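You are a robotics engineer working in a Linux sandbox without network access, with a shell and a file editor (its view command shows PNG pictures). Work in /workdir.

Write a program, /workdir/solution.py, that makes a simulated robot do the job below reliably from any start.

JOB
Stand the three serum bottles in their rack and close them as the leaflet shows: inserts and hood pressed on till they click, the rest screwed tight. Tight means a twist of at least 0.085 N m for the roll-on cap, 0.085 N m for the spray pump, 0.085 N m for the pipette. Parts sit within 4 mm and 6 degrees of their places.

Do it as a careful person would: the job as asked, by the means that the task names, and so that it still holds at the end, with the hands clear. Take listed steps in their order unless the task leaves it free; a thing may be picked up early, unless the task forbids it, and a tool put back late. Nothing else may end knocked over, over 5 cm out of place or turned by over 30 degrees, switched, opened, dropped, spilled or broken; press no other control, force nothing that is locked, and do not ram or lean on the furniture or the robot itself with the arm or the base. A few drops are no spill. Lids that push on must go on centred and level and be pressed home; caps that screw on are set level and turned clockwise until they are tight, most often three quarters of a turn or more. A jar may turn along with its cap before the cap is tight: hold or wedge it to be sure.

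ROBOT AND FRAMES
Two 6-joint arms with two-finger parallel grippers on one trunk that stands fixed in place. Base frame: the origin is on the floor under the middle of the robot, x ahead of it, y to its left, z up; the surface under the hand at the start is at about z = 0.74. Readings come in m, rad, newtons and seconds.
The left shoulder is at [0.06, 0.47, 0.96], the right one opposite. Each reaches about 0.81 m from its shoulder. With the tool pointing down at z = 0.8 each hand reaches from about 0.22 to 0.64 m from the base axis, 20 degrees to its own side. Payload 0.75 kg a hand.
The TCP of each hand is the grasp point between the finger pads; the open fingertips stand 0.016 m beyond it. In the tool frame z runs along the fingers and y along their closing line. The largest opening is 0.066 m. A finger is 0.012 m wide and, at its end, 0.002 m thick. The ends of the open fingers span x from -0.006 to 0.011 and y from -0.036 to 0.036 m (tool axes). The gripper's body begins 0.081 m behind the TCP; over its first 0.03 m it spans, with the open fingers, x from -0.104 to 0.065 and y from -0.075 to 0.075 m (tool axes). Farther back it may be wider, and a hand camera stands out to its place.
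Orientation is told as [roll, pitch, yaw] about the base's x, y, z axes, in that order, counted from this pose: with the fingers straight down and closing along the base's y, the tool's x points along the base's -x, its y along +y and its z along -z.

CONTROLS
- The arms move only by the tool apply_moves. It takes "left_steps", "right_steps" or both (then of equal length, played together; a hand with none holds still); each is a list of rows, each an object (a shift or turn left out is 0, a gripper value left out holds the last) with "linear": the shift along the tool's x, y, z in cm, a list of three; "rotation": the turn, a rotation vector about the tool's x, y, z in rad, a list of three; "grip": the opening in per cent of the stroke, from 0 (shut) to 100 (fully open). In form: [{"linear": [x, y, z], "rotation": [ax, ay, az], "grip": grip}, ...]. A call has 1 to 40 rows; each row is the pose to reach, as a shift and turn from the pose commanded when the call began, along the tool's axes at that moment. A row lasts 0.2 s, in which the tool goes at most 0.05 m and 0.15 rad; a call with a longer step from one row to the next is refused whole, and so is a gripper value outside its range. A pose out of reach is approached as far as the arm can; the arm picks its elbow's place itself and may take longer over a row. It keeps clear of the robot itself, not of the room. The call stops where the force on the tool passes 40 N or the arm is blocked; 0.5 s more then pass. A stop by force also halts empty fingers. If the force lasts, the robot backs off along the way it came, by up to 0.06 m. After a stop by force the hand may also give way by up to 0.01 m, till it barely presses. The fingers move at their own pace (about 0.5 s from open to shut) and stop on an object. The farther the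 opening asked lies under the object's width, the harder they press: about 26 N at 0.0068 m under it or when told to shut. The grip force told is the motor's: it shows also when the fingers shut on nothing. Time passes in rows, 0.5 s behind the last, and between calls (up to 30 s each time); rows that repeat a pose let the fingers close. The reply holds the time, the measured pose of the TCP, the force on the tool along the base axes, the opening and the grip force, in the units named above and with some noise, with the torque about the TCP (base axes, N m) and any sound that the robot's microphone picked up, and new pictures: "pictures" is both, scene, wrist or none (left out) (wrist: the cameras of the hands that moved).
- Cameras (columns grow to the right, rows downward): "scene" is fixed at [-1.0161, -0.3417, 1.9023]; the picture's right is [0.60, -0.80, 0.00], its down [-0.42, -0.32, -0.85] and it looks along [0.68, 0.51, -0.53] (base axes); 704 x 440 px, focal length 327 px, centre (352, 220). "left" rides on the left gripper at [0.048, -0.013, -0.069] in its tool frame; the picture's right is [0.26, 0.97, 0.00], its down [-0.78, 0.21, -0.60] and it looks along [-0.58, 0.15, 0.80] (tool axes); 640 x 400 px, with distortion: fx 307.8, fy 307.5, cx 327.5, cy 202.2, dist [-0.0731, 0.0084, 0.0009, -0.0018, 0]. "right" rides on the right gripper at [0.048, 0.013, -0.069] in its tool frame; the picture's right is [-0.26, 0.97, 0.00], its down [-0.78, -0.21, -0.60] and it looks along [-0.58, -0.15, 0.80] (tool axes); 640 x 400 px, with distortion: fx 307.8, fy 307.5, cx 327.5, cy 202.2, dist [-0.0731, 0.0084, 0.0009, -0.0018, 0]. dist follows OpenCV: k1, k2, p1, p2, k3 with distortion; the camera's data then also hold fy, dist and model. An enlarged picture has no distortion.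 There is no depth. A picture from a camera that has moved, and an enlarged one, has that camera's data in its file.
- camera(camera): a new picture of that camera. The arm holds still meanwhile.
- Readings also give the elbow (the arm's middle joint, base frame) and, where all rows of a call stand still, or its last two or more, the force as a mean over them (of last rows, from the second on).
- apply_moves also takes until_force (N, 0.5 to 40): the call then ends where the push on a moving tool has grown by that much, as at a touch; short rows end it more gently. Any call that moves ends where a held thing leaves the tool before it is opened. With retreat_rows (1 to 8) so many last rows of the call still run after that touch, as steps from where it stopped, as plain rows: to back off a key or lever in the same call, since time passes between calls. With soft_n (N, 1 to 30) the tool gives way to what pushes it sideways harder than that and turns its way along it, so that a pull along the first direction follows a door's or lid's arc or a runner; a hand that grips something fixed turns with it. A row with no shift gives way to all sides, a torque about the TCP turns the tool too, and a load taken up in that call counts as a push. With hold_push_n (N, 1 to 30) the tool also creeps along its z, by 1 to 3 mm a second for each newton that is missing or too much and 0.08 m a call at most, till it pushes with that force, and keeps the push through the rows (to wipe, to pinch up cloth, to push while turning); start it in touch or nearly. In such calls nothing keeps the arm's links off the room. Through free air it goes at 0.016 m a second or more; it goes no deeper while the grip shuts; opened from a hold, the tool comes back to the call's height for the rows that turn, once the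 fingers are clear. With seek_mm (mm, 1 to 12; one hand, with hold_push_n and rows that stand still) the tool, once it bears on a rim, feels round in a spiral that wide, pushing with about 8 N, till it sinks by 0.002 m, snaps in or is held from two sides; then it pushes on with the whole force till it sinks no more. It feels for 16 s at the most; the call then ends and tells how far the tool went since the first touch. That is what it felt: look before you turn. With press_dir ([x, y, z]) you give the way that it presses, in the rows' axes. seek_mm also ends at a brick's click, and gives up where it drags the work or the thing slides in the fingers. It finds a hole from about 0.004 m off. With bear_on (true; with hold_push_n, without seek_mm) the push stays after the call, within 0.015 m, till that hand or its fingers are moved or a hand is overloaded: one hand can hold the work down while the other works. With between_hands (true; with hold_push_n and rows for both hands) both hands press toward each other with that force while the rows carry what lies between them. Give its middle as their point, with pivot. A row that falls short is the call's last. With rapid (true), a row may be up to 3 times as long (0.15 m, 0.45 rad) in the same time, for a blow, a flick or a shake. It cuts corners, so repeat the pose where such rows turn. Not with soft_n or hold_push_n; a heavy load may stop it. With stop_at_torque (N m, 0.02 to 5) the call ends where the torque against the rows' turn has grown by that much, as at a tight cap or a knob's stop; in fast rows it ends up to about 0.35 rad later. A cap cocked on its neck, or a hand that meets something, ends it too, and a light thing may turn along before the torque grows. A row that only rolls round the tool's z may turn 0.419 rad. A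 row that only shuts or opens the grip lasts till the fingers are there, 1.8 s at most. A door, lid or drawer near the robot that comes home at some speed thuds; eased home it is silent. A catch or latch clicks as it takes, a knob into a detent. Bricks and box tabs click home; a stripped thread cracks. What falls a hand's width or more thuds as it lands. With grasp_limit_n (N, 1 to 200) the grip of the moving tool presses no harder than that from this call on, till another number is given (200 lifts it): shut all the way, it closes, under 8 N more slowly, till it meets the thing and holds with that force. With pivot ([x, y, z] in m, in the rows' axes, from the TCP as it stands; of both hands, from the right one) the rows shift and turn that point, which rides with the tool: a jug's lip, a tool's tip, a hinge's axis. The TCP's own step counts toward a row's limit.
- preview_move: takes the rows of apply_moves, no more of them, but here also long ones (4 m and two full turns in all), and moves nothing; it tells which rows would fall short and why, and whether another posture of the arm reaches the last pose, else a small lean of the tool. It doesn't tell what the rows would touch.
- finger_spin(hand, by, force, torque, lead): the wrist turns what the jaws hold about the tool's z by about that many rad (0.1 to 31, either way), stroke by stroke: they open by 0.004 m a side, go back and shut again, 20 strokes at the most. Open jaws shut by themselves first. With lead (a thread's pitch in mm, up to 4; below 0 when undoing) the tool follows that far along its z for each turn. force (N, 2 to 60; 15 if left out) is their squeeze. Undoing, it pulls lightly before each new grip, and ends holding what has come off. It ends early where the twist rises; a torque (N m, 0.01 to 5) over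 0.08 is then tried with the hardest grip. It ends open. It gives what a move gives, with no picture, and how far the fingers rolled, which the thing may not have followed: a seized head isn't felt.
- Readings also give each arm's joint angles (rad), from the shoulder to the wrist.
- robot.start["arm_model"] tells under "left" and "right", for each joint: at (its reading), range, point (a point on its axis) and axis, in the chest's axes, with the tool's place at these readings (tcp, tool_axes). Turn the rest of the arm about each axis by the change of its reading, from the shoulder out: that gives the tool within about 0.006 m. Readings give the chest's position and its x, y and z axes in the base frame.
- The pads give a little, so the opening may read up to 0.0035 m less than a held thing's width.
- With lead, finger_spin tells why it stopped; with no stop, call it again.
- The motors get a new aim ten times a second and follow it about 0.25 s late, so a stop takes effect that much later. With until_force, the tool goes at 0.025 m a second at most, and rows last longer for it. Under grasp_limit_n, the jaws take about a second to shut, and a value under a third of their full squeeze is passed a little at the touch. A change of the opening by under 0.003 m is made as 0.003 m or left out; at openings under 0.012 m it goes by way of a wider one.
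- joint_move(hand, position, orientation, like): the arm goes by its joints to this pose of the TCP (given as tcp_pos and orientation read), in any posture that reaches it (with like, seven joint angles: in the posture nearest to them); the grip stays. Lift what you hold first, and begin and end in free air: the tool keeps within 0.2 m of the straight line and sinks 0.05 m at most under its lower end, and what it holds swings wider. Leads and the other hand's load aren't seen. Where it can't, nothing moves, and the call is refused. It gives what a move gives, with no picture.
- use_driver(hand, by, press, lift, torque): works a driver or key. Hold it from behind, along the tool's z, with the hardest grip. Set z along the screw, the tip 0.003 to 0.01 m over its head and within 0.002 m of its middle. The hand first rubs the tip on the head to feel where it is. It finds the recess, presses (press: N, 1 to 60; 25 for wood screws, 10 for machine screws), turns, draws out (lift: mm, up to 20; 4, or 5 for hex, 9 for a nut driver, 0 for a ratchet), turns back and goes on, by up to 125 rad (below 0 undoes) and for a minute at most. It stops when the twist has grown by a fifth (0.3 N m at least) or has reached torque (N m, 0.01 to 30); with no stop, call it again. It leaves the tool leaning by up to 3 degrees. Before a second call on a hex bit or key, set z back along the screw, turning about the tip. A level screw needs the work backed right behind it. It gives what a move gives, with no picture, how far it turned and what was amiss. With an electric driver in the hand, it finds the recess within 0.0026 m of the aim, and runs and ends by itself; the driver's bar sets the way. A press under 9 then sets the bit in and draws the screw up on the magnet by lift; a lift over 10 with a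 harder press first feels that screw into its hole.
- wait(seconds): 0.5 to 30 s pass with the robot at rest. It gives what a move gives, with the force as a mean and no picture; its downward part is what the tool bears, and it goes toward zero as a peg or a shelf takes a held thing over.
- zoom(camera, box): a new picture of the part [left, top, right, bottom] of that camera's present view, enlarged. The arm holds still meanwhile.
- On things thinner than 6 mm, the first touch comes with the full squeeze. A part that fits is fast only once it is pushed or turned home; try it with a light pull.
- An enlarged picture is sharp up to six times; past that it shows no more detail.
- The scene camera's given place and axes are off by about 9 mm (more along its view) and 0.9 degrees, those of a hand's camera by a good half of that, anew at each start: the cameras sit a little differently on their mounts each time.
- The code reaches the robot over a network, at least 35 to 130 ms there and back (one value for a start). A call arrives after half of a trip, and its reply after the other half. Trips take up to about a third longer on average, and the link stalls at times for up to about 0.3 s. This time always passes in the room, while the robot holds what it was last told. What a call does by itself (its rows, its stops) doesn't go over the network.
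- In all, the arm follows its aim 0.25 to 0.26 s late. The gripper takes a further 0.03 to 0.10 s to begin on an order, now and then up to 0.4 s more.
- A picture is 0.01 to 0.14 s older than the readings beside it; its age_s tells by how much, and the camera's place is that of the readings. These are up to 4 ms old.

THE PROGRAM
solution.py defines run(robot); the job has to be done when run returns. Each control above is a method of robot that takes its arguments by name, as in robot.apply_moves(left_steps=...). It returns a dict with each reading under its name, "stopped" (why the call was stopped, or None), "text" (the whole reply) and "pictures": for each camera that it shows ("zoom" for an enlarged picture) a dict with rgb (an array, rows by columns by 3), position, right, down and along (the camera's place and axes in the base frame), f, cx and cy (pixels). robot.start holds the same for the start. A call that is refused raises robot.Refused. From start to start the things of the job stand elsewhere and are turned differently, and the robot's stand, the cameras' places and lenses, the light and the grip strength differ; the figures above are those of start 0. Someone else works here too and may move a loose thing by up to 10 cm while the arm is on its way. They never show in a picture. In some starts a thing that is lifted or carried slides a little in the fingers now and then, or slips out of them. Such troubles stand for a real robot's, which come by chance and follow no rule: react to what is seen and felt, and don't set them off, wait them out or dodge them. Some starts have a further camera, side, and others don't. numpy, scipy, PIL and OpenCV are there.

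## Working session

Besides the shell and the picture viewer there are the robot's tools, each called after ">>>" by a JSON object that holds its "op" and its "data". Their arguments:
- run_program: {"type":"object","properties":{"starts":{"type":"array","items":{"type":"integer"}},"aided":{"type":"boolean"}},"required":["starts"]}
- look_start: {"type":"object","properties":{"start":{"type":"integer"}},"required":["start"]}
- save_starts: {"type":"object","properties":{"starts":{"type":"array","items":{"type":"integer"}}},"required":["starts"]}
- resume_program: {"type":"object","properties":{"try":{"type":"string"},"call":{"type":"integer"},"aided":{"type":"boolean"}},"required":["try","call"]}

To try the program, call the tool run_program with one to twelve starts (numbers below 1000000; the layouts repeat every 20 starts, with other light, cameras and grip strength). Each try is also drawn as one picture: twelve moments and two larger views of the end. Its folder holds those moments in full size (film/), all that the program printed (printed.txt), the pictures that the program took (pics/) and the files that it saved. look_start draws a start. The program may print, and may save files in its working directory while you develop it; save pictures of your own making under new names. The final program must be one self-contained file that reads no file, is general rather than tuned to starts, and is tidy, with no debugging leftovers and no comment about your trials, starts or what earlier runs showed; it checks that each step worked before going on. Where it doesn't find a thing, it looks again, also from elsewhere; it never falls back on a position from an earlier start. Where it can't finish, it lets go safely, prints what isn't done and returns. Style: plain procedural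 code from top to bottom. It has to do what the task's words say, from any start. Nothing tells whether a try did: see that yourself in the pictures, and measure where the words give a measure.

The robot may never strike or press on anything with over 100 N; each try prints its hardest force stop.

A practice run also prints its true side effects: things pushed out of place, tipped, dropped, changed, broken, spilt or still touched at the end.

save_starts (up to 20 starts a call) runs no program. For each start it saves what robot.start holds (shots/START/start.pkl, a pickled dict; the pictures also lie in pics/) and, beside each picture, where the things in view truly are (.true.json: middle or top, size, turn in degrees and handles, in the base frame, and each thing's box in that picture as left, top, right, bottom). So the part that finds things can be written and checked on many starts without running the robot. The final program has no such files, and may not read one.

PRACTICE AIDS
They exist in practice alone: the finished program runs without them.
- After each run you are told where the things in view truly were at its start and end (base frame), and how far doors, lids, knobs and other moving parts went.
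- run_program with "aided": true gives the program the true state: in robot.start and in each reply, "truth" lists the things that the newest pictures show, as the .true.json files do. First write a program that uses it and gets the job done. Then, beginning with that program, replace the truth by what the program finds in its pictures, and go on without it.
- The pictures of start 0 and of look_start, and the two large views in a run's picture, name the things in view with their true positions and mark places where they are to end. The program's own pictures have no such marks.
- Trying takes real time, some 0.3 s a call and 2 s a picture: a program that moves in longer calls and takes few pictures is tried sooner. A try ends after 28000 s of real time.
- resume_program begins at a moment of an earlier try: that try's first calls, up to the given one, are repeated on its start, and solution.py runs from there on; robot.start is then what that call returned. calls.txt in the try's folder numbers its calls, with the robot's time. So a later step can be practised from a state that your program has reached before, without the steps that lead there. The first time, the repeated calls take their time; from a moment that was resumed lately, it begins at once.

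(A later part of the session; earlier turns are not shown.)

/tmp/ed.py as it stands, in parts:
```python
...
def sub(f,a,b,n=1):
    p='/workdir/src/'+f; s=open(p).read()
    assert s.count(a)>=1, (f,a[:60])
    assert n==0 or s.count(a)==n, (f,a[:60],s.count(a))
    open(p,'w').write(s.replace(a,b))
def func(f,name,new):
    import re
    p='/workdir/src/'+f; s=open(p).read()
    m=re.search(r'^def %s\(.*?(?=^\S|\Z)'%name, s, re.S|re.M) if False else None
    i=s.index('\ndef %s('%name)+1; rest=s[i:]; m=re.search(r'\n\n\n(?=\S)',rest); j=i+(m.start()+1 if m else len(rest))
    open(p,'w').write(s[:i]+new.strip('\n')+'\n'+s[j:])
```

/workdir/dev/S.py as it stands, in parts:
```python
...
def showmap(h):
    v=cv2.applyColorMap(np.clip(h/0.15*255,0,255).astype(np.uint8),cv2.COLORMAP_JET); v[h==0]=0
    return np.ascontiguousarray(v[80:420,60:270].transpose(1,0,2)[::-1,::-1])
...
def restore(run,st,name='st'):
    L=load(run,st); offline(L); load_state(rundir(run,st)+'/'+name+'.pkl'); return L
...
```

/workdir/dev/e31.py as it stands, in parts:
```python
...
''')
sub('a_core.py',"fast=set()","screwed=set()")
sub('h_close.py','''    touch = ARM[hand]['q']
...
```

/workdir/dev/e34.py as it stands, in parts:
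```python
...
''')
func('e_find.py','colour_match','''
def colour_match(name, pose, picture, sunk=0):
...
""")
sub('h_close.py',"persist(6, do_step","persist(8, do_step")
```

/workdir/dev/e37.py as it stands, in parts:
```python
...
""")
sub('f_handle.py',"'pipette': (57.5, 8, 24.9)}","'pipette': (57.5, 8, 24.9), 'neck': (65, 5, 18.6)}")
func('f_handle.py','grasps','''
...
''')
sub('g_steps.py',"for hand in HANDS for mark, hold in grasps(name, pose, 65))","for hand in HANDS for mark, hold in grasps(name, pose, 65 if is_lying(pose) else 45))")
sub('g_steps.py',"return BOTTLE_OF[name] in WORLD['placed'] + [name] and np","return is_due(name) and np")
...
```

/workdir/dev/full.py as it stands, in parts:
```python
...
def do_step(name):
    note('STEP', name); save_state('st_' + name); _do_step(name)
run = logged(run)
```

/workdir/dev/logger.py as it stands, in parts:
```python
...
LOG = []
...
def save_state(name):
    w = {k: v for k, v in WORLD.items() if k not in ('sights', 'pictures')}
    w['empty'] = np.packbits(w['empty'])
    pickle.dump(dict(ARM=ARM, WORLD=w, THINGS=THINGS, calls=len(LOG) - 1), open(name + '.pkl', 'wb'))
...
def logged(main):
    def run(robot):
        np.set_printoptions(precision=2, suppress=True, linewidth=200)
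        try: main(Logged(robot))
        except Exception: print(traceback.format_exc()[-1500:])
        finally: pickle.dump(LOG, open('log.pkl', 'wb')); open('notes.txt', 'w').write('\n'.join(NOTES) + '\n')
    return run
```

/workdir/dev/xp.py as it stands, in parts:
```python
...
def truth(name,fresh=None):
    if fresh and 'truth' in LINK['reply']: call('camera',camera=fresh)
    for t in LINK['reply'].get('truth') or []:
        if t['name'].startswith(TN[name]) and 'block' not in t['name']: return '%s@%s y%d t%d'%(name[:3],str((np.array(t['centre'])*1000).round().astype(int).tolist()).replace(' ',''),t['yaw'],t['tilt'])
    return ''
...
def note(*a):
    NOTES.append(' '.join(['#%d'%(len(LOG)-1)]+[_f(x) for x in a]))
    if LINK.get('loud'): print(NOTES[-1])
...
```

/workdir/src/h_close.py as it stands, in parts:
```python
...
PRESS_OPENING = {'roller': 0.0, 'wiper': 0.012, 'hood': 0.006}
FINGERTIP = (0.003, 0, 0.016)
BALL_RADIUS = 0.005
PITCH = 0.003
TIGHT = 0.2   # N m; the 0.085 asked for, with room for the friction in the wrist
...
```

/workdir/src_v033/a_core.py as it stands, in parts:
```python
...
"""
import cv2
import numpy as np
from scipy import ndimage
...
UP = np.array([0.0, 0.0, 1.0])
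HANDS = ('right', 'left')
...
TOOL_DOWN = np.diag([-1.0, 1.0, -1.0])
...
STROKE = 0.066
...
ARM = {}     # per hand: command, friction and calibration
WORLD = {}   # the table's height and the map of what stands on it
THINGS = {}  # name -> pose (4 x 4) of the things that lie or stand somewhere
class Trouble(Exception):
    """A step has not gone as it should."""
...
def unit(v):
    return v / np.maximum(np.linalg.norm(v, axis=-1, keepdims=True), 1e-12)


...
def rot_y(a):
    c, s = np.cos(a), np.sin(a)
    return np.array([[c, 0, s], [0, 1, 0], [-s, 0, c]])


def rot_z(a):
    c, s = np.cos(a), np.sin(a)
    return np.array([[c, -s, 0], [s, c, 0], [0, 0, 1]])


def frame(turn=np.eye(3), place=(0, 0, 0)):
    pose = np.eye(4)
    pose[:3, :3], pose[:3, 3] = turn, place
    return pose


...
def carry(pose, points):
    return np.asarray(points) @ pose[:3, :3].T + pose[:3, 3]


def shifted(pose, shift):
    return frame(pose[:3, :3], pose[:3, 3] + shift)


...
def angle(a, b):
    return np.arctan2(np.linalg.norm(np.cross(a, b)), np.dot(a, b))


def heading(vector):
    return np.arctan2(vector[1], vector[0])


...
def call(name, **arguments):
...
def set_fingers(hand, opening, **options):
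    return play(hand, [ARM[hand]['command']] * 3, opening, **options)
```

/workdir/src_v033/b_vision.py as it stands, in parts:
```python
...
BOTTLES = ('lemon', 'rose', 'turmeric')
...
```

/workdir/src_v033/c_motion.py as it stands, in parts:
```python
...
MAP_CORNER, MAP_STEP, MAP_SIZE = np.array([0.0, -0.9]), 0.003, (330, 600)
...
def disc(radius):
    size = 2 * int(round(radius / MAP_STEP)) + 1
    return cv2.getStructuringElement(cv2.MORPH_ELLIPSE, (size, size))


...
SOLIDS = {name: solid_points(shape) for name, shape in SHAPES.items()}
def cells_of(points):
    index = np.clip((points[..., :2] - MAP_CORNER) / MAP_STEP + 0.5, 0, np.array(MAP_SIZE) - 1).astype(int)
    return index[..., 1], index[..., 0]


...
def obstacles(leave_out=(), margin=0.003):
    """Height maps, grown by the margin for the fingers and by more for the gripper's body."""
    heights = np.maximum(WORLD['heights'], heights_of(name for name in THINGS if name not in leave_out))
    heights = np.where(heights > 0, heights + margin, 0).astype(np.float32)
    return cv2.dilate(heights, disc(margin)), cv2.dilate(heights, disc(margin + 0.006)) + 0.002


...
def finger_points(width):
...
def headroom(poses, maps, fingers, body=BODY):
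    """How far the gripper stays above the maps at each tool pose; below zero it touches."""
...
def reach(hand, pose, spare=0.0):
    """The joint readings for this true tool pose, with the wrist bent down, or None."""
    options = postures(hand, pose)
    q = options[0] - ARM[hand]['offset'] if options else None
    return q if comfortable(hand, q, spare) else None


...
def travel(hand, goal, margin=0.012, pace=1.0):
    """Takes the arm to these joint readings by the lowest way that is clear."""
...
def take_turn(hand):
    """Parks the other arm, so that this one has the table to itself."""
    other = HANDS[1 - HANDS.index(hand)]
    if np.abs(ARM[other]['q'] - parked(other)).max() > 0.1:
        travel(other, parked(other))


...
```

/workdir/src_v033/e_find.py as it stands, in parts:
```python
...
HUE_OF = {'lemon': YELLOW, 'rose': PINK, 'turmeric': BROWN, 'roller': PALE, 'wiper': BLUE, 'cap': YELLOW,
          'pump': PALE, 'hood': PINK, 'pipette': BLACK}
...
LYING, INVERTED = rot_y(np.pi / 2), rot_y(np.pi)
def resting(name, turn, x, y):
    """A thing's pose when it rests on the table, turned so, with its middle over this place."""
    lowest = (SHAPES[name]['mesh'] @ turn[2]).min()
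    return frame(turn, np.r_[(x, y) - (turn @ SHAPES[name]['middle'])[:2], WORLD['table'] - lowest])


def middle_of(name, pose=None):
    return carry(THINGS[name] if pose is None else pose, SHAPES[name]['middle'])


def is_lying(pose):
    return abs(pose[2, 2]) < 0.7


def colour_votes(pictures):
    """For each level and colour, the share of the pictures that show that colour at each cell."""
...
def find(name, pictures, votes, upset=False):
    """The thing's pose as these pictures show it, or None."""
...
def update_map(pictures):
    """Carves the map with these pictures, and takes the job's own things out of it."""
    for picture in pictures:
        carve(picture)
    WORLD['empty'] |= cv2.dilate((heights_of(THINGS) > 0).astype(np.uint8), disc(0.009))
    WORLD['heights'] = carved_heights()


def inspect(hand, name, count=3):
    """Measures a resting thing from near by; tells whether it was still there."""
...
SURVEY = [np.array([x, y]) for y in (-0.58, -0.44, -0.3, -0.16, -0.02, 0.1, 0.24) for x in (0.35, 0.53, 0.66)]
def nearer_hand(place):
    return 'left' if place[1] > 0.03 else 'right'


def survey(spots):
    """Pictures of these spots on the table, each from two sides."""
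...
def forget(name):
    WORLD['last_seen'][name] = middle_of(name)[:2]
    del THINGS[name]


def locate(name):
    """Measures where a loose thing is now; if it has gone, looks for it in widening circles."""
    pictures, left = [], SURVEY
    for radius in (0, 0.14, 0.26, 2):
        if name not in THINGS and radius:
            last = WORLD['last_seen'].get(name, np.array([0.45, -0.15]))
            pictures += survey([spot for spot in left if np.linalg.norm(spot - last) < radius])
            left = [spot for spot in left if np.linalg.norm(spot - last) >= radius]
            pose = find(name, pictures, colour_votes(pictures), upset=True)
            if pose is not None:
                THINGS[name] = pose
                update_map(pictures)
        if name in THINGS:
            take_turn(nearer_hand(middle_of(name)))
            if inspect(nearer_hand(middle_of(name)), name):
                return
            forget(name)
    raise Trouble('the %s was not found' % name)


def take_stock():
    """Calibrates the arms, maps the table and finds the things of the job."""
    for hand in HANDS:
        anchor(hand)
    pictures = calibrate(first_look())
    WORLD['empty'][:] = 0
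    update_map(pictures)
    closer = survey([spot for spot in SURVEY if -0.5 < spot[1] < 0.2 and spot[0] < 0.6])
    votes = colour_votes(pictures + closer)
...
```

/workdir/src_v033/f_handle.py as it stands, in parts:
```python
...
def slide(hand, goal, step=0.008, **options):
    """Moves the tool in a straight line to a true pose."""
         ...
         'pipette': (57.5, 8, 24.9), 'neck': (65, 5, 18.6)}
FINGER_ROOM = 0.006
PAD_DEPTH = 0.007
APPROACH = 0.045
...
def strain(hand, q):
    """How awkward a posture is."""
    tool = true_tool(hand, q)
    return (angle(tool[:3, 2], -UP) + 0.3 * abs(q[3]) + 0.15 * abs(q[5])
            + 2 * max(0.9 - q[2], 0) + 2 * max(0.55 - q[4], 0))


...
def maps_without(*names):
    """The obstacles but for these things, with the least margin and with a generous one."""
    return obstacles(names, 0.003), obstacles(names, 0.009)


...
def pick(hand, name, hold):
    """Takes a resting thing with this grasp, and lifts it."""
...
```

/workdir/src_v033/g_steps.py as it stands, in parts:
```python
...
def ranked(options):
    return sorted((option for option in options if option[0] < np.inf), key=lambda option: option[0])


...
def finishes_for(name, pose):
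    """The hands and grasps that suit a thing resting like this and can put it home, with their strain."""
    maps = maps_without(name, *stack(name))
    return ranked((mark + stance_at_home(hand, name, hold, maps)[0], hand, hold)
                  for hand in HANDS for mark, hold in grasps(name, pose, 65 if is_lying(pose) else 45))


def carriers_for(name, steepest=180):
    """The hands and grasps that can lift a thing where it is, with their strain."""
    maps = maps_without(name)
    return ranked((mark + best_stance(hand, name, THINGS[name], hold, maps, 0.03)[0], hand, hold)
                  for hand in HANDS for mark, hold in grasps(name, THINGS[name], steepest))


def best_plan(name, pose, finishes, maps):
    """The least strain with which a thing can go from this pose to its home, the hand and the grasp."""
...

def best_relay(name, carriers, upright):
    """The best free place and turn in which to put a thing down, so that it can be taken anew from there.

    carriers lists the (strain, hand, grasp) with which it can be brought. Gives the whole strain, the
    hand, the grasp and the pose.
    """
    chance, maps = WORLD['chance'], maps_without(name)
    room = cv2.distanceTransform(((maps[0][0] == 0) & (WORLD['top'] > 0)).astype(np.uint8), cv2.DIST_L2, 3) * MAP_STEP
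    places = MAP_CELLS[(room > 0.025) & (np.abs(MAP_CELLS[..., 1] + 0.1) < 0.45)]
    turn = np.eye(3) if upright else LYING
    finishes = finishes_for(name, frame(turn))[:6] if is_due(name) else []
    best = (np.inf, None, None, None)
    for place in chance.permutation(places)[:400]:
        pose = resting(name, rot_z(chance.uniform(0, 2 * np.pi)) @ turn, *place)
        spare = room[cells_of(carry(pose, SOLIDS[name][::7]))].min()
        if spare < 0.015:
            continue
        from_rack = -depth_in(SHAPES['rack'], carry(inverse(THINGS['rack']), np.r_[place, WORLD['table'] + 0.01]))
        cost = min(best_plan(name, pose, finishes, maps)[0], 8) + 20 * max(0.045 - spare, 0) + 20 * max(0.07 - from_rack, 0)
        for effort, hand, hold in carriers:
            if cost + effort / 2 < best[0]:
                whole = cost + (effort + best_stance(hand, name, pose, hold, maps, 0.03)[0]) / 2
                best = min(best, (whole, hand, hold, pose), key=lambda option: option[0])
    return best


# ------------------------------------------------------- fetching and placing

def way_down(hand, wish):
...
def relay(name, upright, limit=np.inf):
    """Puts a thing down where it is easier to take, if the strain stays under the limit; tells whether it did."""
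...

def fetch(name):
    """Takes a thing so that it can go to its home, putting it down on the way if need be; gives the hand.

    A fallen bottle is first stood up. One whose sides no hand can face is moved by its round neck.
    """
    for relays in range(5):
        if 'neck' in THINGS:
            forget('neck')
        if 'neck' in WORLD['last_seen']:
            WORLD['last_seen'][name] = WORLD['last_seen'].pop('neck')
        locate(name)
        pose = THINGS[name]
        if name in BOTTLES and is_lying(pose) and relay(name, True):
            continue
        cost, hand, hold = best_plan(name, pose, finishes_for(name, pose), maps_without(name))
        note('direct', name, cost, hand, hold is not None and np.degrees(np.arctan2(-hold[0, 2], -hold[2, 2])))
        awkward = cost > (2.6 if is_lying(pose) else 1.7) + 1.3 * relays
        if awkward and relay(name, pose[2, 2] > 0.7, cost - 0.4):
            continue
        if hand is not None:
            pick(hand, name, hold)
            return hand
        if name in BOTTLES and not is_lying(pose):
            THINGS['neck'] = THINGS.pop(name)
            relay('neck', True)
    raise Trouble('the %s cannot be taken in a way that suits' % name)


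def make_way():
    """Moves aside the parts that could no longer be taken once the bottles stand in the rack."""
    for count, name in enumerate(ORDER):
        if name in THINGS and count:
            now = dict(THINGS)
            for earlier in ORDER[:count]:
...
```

```bash
cd /workdir/dev && cat > /tmp/e2.py <<'EOF'
from ed import *
func('e_find.py','locate','''
def locate(name):
    """Measures where a loose thing is now; if it has gone, looks for it in widening circles. Tells whether it had."""
    pictures, left = [], SURVEY
    for radius in (0, 0.14, 0.26, 2):
        if name not in THINGS and radius:
            last = WORLD['last_seen'].get(name, np.array([0.45, -0.15]))
            pictures += survey([spot for spot in left if np.linalg.norm(spot - last) < radius])
            left = [spot for spot in left if np.linalg.norm(spot - last) >= radius]
            pose = find(name, pictures, colour_votes(pictures), upset=True)
            if pose is not None:
                THINGS[name] = pose
                update_map(pictures)
        if name in THINGS:
            take_turn(nearer_hand(middle_of(name)))
            if inspect(nearer_hand(middle_of(name)), name):
                return radius > 0
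            forget(name)
    raise Trouble('the %s was not found' % name)


def locate_neighbours(name):
    """Measures anew the loose things that this one may have knocked against."""
    for other in HUE_OF:
        if other != name and other in THINGS and other not in WORLD['placed']:
            if np.linalg.norm(middle_of(other) - middle_of(name)) < 0.1:
                locate(other)
''')
sub('g_steps.py','''    chance, maps = WORLD['chance'], maps_without(name)
    room = cv2.distanceTransform(((maps[0][0] == 0) & (WORLD['top'] > 0)).astype(np.uint8), cv2.DIST_L2, 3) * MAP_STEP
''','''    chance, maps = WORLD['chance'], maps_without(name)
    room = room_on_table(maps[0][0])
''')
sub('g_steps.py','''def best_relay(''','''def room_on_table(heights):
    """How far each cell of a height map lies from the nearest thing, or from the table's edge."""
    return cv2.distanceTransform(((heights == 0) & (WORLD['top'] > 0)).astype(np.uint8), cv2.DIST_L2, 3) * MAP_STEP


def best_relay(''')
sub('g_steps.py','''# ------------------------------------------------------- fetching and placing
''','''def shove_ways(name):
    """The shifts by which a thing can slide over the table, first those that end in the open and near an arm."""
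    heights, points = obstacles((name,), 0)[0], carry(THINGS[name], SOLIDS[name][::5])
    room, slack = room_on_table(heights), room_on_table(cv2.erode(heights, disc(0.003)))
    options = []
    for turn in np.radians(np.arange(0, 360, 10)):
        for shift in np.outer(np.arange(0.01, 0.15, 0.01), rot_z(turn)[:, 0]):
            if np.mean(slack[cells_of(points + shift)] == 0) > np.mean(slack[cells_of(points)] == 0) + 0.01:
                break
            far = min(np.linalg.norm((middle_of(name) + shift - arm['shoulder'])[:2]) for arm in ARM.values())
            cost = 20 * max(0.035 - room[cells_of(points + shift)].min(), 0) + 6 * max(far - 0.52, 0)
            if np.linalg.norm(shift) > 0.025:
                options.append((cost + 2 * np.linalg.norm(shift) + WORLD['chance'].uniform(0, 0.1), shift))
    return [shift for _, shift in ranked(options)]


def plan_shove(name):
    """A hand, the pose in which its shut fingers stand just behind a thing, and the shift that gets the thing clear."""
    fingers, around, with_it = finger_points(0), obstacles((name,)), obstacles()
    for shift in shove_ways(name)[:120]:
        options = []
        for hand in HANDS:
            outward = rot_z(heading(middle_of(name) - ARM[hand]['shoulder']))
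            for lean in (0, 0.3, 0.55, 0.8):
                for spin in np.radians([0, 45, -45, 90, -90]):
                    turn = outward @ rot_y(-lean) @ rot_z(spin) @ TOOL_DOWN
                    tip = np.r_[middle_of(name)[:2], WORLD['table'] + 0.005]
                    tool = frame(turn, tip - turn @ FINGERTIP)
                    starts = [shifted(tool, -unit(shift) * back) for back in np.arange(0.012, 0.075, 0.004)]
                    start = starts[np.argmax(headroom(starts, with_it, fingers) > 0)]
                    down = [shifted(start, UP * height) for height in (0.04, 0.02, 0)]
                    along = [shifted(start, (shift + unit(shift) * 0.006) * share) for share in np.linspace(0, 1, 12)]
                    joints = [reach(hand, pose, 0.03) for pose in (down[0], start, along[-1], shifted(along[-1], UP * 0.04))]
                    if all(q is not None for q in joints) and min(headroom(down, with_it, fingers).min(),
                                                                  headroom(along, around, fingers).min()) > 0:
                        options.append((strain(hand, joints[1]), hand, start))
        if options:
            return (*ranked(options)[0][1:], shift)
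    raise Trouble('the %s can neither be taken nor pushed clear' % name)


# ------------------------------------------------------- fetching and placing
''')
sub('g_steps.py','''def fetch(name):''','''def shove(name):
    """Slides a thing with the shut fingers to where it is easier to take."""
    hand, start, shift = plan_shove(name)
    note('shove', name, hand, start, shift * 1000, np.degrees(angle(start[:3, 2], -UP)), truth(name))
    take_turn(hand)
    set_fingers(hand, 0)
    travel(hand, reach(hand, shifted(start, UP * 0.04)))
    slide(hand, start)
    THINGS[name] = shifted(THINGS[name], shift)
    slide(hand, shifted(start, shift + unit(shift) * 0.006), step=0.004)
    slide(hand, shifted(start, shift))
    slide(hand, shifted(start, shift + UP * 0.04))
    set_fingers(hand, STROKE)


def fetch(name):''')
func('g_steps.py','fetch','''
def fetch(name):
    """Takes a thing so that it can go to its home, putting it down on the way if need be; gives the hand.

    A fallen bottle is first stood up. One whose sides no hand can face is moved by its round neck.
    What cannot be taken at all is pushed into the open.
    """
    for relays in range(6):
        if 'neck' in THINGS:
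            forget('neck')
        if 'neck' in WORLD['last_seen']:
            WORLD['last_seen'][name] = WORLD['last_seen'].pop('neck')
        if locate(name):
            locate_neighbours(name)
        pose = THINGS[name]
        if name in BOTTLES and is_lying(pose) and relay(name, True):
            continue
        cost, hand, hold = best_plan(name, pose, finishes_for(name, pose), maps_without(name))
        note('direct', name, cost, hand, hold is not None and np.degrees(np.arctan2(-hold[0, 2], -hold[2, 2])))
        awkward = cost > (2.6 if is_lying(pose) else 1.7) + 1.3 * relays
        if awkward and relay(name, pose[2, 2] > 0.7, cost - 0.4):
            continue
        if hand is not None:
            pick(hand, name, hold)
            return hand
        if name in BOTTLES and not is_lying(pose):
            THINGS['neck'] = THINGS.pop(name)
            if relay('neck', True):
                continue
            THINGS[name] = THINGS.pop('neck')
        shove(name)
    raise Trouble('the %s cannot be taken in a way that suits' % name)
''')
sub('h_close.py','''FINGERTIP = (0.003, 0, 0.016)
''','')
sub('f_handle.py','''FINGER_ROOM = 0.006
''','''FINGERTIP = (0.003, 0, 0.016)
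FINGER_ROOM = 0.006
''')
EOF
PYTHONPATH=. python3 /tmp/e2.py && cat > k3.py <<'EOF'
# Monte Carlo: random drop poses -> can it be taken? else does a shove exist, and does it help?
from S import *
import sys,time,collections
rng=np.random.default_rng(int(sys.argv[1]))
C=collections.Counter(); ims=[]
for st in (57,58,59,60,61,63,64,67,73,74):
  for step in (sys.argv[2].split(',')):
    try: L=restore(33,st,'st_'+step)
    except FileNotFoundError: continue
    if step not in THINGS: continue
    name=step; p0=middle_of(name)[:2]; del THINGS[name]
    for k in range(int(sys.argv[3])):
        room=room_on_table(obstacles((),0)[0])
        while True:
            pose=resting(name,rot_z(rng.uniform(0,6.3))@LYING,*(p0+rng.normal(size=2)*0.055))
            if room[cells_of(carry(pose,SOLIDS[name]))].min()>0: break
        THINGS[name]=pose; n=0; res='ok'
        while not carriers_for(name):
            t=time.time()
            try: h,start,shift=plan_shove(name)
            except Trouble:
                res='stuck'; print(st,name,'stuck',n,middle_of(name)*1000,pose[:3,2],round(time.time()-t))
                v=showmap(obstacles((),0)[0]); r,c=cells_of(middle_of(name)); y,x=209-(c-60),339-(r-80); ims.append(cv2.resize(np.pad(v,((50,50),(50,50),(0,0)))[y:y+100,x:x+100],None,fx=2,fy=2,interpolation=0)); break
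            n+=1; THINGS[name]=resting(name,rot_z(rng.normal()*0.4)@THINGS[name][:3,:3],*(middle_of(name)+shift)[:2])
            if n>3: res='many'; break
        C[name,res,n]+=1; del THINGS[name]
print(sorted(C.items()))
ims=[i for i in ims if i.shape==(200,200,3)]
if ims: cv2.imwrite('/tmp/m.png',np.vstack([np.hstack((ims+[ims[0]*0]*6)[k:k+6]) for k in range(0,len(ims),6)]))
EOF
time python3 k3.py 1 rose,lemon,turmeric 8
```

```text
60 lemon stuck 1 [595.19  84.23 756.07] [0.5  0.87 0.  ] 4
60 lemon stuck 0 [622.83  82.56 756.07] [-0.81  0.59  0.  ] 4
60 turmeric stuck 2 [ 640.57 -148.98  756.07] [-0.99  0.12  0.  ] 4
60 turmeric stuck 2 [636.95  72.54 756.07] [-0.5  -0.86  0.  ] 4
61 lemon stuck 1 [ 594.7  -208.29  755.29] [0.5  0.87 0.  ] 5
64 rose stuck 2 [ 485.   -135.18  756.12] [ 0.17 -0.98  0.  ] 5
67 rose stuck 1 [616.93  56.52 758.13] [ 0.99 -0.16  0.  ] 4
67 turmeric stuck 1 [572.69  26.47 758.13] [0.6 0.8 0. ] 5
67 turmeric stuck 0 [692.86 -17.19 758.13] [ 1.   -0.06  0.  ] 4
74 lemon stuck 0 [700.44 -31.67 755.24] [ 0.37 -0.93  0.  ] 4
74 lemon stuck 0 [646.79   6.22 755.24] [0.1 1.  0. ] 4
74 lemon stuck 0 [640.37 -24.47 755.24] [ 0.99 -0.11  0.  ] 4
74 lemon stuck 0 [694.49 -49.73 755.24] [-0.52  0.85  0.  ] 4
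74 lemon stuck 0 [656.11  21.63 755.24] [-0.09  1.    0.  ] 4
74 lemon stuck 0 [678.72 -13.26 755.24] [-0.5  -0.87  0.  ] 4
74 turmeric stuck 0 [593.13 102.59 755.24] [-0.87 -0.5   0.  ] 5
74 turmeric stuck 0 [638.65  80.02 755.24] [-0.51 -0.86  0.  ] 4
74 turmeric stuck 0 [673.07  89.16 755.24] [ 0.93 -0.38  0.  ] 4
74 turmeric stuck 0 [670.63  98.82 755.24] [-0.74  0.67  0.  ] 5
74 turmeric stuck 0 [612.91  -8.52 755.24] [ 0.95 -0.3   0.  ] 5
74 turmeric stuck 0 [634.2   95.6  755.24] [0.99 0.13 0.  ] 5
[(('lemon', 'ok', 0), 44), (('lemon', 'ok', 1), 8), (('lemon', 'ok', 2), 3), (('lemon', 'stuck', 0), 7), (('lemon', 'stuck', 1), 2), (('rose', 'ok', 0), 63), (('rose', 'ok', 1), 11), (('rose', 'ok', 2), 4), (('rose', 'stuck', 1), 1), (('rose', 'stuck', 2), 1), (('turmeric', 'many', 4), 1), (('turmeric', 'ok', 0), 48), (('turmeric', 'ok', 1), 5), (('turmeric', 'stuck', 0), 7), (('turmeric', 'stuck', 1), 1), (('turmeric', 'stuck', 2), 2)]
real	2m56.750s
user	2m56.279s
sys	0m0.382s
```

```bash
cd /workdir/dev && cat > /tmp/e3.py <<'EOF'
from ed import *
func('g_steps.py','shove_ways','''
def shove_costs(name, shifts):
    """How badly a thing would lie after each of these growing shifts: in a tight spot, or far from the arms."""
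    heights, points = obstacles((name,), 0)[0], carry(THINGS[name], SOLIDS[name][::5])
    cells = cells_of(points + shifts[..., None, :])
    rubs = np.mean(room_on_table(cv2.erode(heights, disc(0.003)))[cells] == 0, axis=-1)
    far = np.min([np.linalg.norm((middle_of(name) + shifts - arm['shoulder'])[..., :2], axis=-1) for arm in ARM.values()], axis=0)
    costs = 20 * np.maximum(0.035 - room_on_table(heights)[cells].min(axis=-1), 0) + 8 * np.maximum(far - 0.52, 0)
    return np.where(np.maximum.accumulate(rubs, axis=-1) > rubs[..., :1] + 0.01, np.inf, costs)
''')
func('g_steps.py','plan_shove','''
def plan_shove(name):
    """A hand, the pose in which its shut fingers stand just behind a thing, and the shift that gets the thing clear."""
    fingers, around, with_it = finger_points(0), obstacles((name,)), obstacles()
    ways = np.array([rot_z(a)[:, 0] for a in np.radians(np.arange(0, 360, 10))])
    lengths, options = np.arange(0, 0.15, 0.01), []
    for way, costs in zip(ways, shove_costs(name, ways[:, None] * lengths[:, None])):
        costs = np.where(lengths > 0.025, costs + 2 * lengths + WORLD['chance'].uniform(0, 0.15), np.inf)
        for hand, lean, spin in product(HANDS, (0, 0.3, 0.55, 0.75, 0.9), np.radians([0, 45, -45, 90, -90])):
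            turn = rot_z(heading(middle_of(name) - ARM[hand]['shoulder'])) @ rot_y(-lean) @ rot_z(spin) @ TOOL_DOWN
            tool = frame(turn, np.r_[middle_of(name)[:2], WORLD['table'] + 0.007] - turn @ FINGERTIP)
            starts = [shifted(tool, -way * back) for back in np.arange(0.012, 0.085, 0.004)]
            start = starts[np.argmax(headroom(starts, with_it, fingers) > 0)]
            down = [shifted(start, UP * height) for height in (0, 0.02, 0.04)]
            if all(reach(hand, pose, 0.03) is not None for pose in down) and headroom(down, with_it, fingers).min() > 0:
                along = [shifted(start, way * (length + 0.006)) for length in lengths]
                free = (headroom(along, around, fingers) > 0) & [reach(hand, pose, 0.03) is not None for pose in along]
                whole = np.where(np.minimum.accumulate(free), costs, np.inf) + 0.15 * strain(hand, reach(hand, start))
                options.append((whole.min(), hand, start, way * lengths[whole.argmin()]))
    if not ranked(options):
        raise Trouble('the %s can neither be taken nor pushed clear' % name)
    return ranked(options)[0][1:]
''')
sub('a_core.py','''import cv2
''','''from itertools import product

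import cv2
''')
EOF
PYTHONPATH=. python3 /tmp/e3.py && time python3 k3.py 1 rose,lemon,turmeric 8
```

```text
60 lemon stuck 0 [649.61  99.11 756.07] [-0.93 -0.38  0.  ] 1
60 lemon stuck 0 [622.83  82.56 756.07] [-0.81  0.59  0.  ] 2
60 lemon stuck 0 [605.53  97.42 756.07] [ 0.5  -0.87  0.  ] 2
60 lemon stuck 0 [658.49 -26.35 756.07] [0.33 0.95 0.  ] 1
60 turmeric stuck 3 [675.77 -31.74 756.07] [0.45 0.89 0.  ] 1
60 turmeric stuck 3 [ 655.23 -138.85  756.07] [ 0.4  -0.92  0.  ] 1
60 turmeric stuck 1 [ 658.19 -139.66  756.07] [-0.35 -0.94  0.  ] 2
60 turmeric stuck 3 [ 679.89 -148.66  756.07] [ 0.39 -0.92  0.  ] 1
60 turmeric stuck 2 [ 675.03 -125.18  756.07] [-0.01  1.    0.  ] 1
61 rose stuck 1 [453.12 -18.99 755.29] [ 0.06 -1.    0.  ] 2
61 lemon stuck 2 [614.87 -13.94 755.29] [ 0.98 -0.21  0.  ] 1
67 rose stuck 0 [600.77  39.21 758.13] [ 0.9  -0.43  0.  ] 2
67 rose stuck 2 [593.57  64.28 758.13] [-0.82 -0.57  0.  ] 2
67 lemon stuck 0 [ 493.38 -224.04  758.13] [ 0.92 -0.4   0.  ] 2
67 turmeric stuck 1 [652.43 -88.16 758.13] [-0.99  0.16  0.  ] 1
67 turmeric stuck 0 [646.96  36.38 758.13] [0.75 0.66 0.  ] 1
67 turmeric stuck 0 [718.77 -66.85 758.13] [0.99 0.12 0.  ] 1
67 turmeric stuck 0 [654.62  53.23 758.13] [-0.96 -0.29  0.  ] 1
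67 turmeric stuck 0 [646.8   32.43 758.13] [-1.    0.05  0.  ] 1
74 lemon stuck 1 [652.    12.79 755.24] [-0.87 -0.5   0.  ] 1
74 lemon stuck 0 [661.59   8.84 755.24] [0.28 0.96 0.  ] 1
74 lemon stuck 0 [701.31  -1.25 755.24] [-0.74  0.67  0.  ] 1
74 lemon stuck 0 [668.58   6.04 755.24] [-0.41 -0.91  0.  ] 1
74 lemon stuck 0 [664.88  -4.47 755.24] [0.99 0.13 0.  ] 1
74 lemon stuck 0 [616.42 -19.03 755.24] [-0.89 -0.45  0.  ] 2
74 lemon stuck 0 [697.18 -94.84 755.24] [0.34 0.94 0.  ] 1
74 turmeric stuck 0 [692.85 130.5  755.24] [-0.98 -0.21  0.  ] 1
74 turmeric stuck 2 [615.31  97.78 755.24] [0.43 0.9  0.  ] 1
74 turmeric stuck 2 [673.1   54.91 755.24] [-0.99  0.1   0.  ] 1
74 turmeric stuck 0 [614.66 117.68 755.24] [0.99 0.1  0.  ] 1
74 turmeric stuck 0 [661.94  14.18 755.24] [0.13 0.99 0.  ] 1
74 turmeric stuck 1 [666.43  90.92 755.24] [-0.86 -0.51  0.  ] 1
[(('lemon', 'ok', 0), 42), (('lemon', 'ok', 1), 7), (('lemon', 'ok', 2), 1), (('lemon', 'ok', 3), 1), (('lemon', 'stuck', 0), 11), (('lemon', 'stuck', 1), 1), (('lemon', 'stuck', 2), 1), (('rose', 'ok', 0), 67), (('rose', 'ok', 1), 10), (('rose', 'stuck', 0), 1), (('rose', 'stuck', 1), 1), (('rose', 'stuck', 2), 1), (('turmeric', 'ok', 0), 38), (('turmeric', 'ok', 1), 8), (('turmeric', 'ok', 2), 2), (('turmeric', 'stuck', 0), 7), (('turmeric', 'stuck', 1), 3), (('turmeric', 'stuck', 2), 3), (('turmeric', 'stuck', 3), 3)]
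real	2m55.893s
user	2m55.097s
sys	0m0.381s
```

View /tmp/m.png

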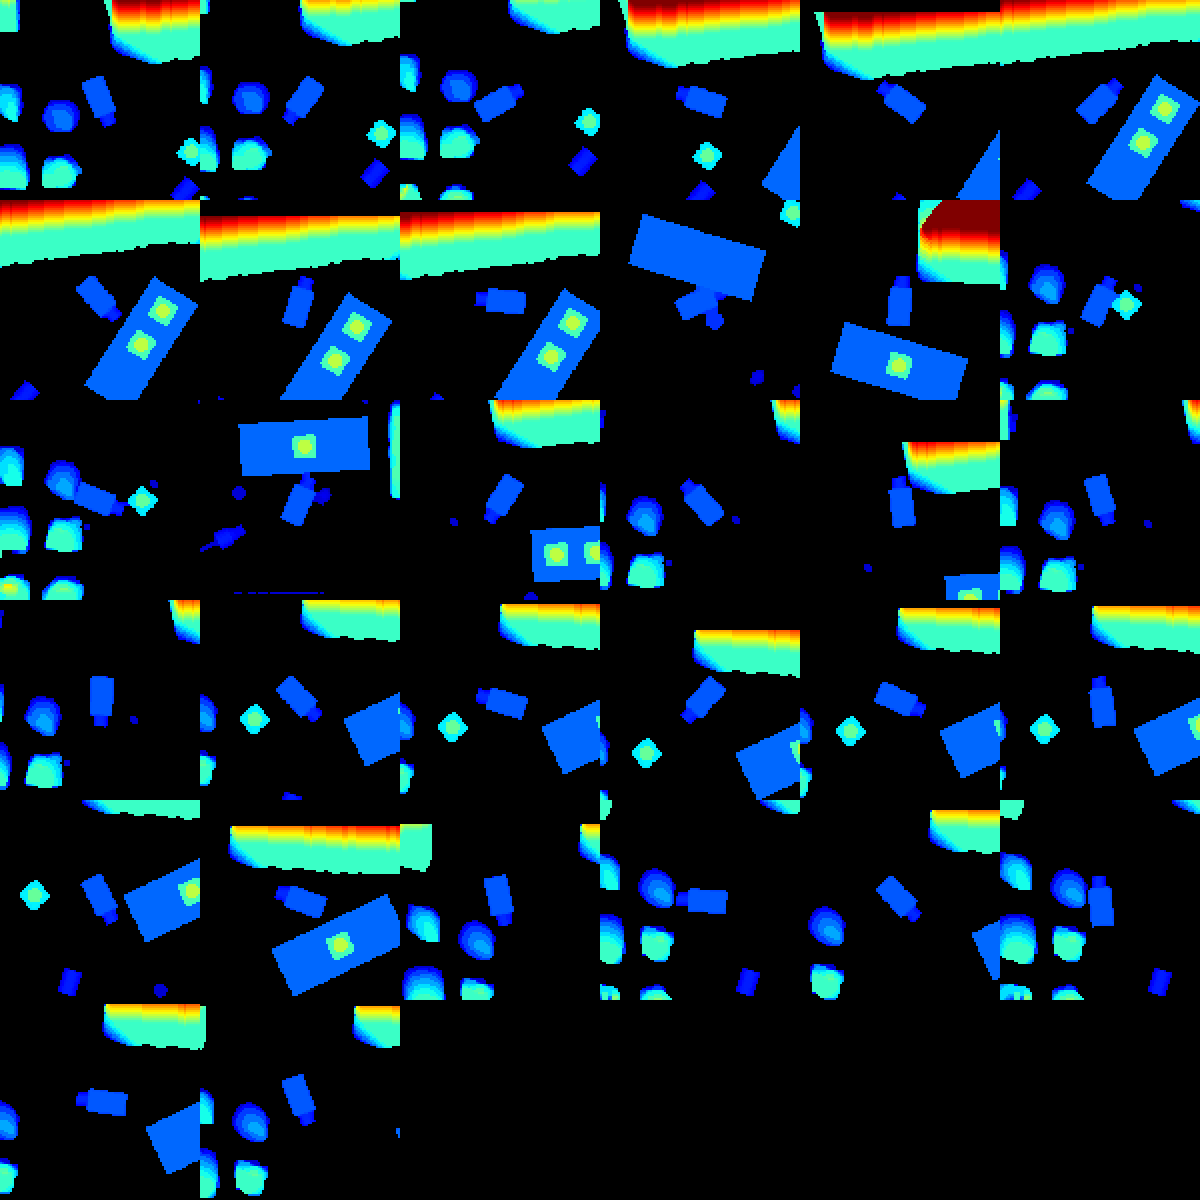

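```bash
cd /workdir/dev && cat > /tmp/e4.py <<'EOF'
from ed import *
func('e_find.py','locate_neighbours','''
def neighbours(name):
    """The loose things that lie near this one."""
    return [other for other in HUE_OF if other in THINGS and other not in WORLD['placed'] + [name]
            and np.linalg.norm(middle_of(other) - middle_of(name)) < 0.1]
''')
sub('g_steps.py','''            locate_neighbours(name)
''','''            for other in neighbours(name):   # it may have knocked against them
                locate(other)
''')
sub('g_steps.py','''def shove(name):''','''def clear_beside(name):
    """Takes away a loose thing that keeps the fingers from this one; tells whether it did."""
    for other in neighbours(name):
        pose = THINGS.pop(other)
        helps = carriers_for(name)
        THINGS[other] = pose
        if helps and relay(other, pose[2, 2] > 0.7):
            return True
    return False


def shove(name):''')
sub('g_steps.py','''        shove(name)
    raise''','''        if not clear_beside(name):
            shove(name)
    raise''')
sub('g_steps.py','''    What cannot be taken at all is pushed into the open.''','''    What cannot be taken at all is freed of its neighbours or pushed into the open.''')
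EOF
PYTHONPATH=. python3 /tmp/e4.py && cat > stress.py <<'EOF'
_do_step = do_step
DONE = set()
def do_step(name):
    note('STEP', name); save_state('st_' + name + '_%d' % (len(LOG) - 1))
    if name not in DONE and name in ('turmeric', 'roller'):
        DONE.add(name)
        pick_ = np.random.default_rng(int(abs(WORLD['rack'][0, 3]) * 1e6)).permutation(['roller', 'cap', 'pump', 'pipette', 'hood', 'wiper'])[:2]
        if name == 'turmeric':
            locate(name); relay(name, False)
        for n in [name] if name == 'turmeric' else pick_:
            n = str(n); locate(n); shove(n); call('camera', camera='right'); call('camera', camera='left')
            p = middle_of(n) * 1000; locate(n); note('shoved', n, p, middle_of(n) * 1000, truth(n))
    _do_step(name)
run = logged(run)
EOF
sed -i "s/save_state('st_' + name)/save_state('st_' + name + '_%d' % (len(LOG) - 1))/" full.py
cd .. && python3 build.py logger.py xp.py stress.py && python3 -c "import solution" && df -h /workdir | tail -1 && du -sh runs
```

```text
/dev/vda        252G  6.3G   75G   8% /
4.9G	runs
```

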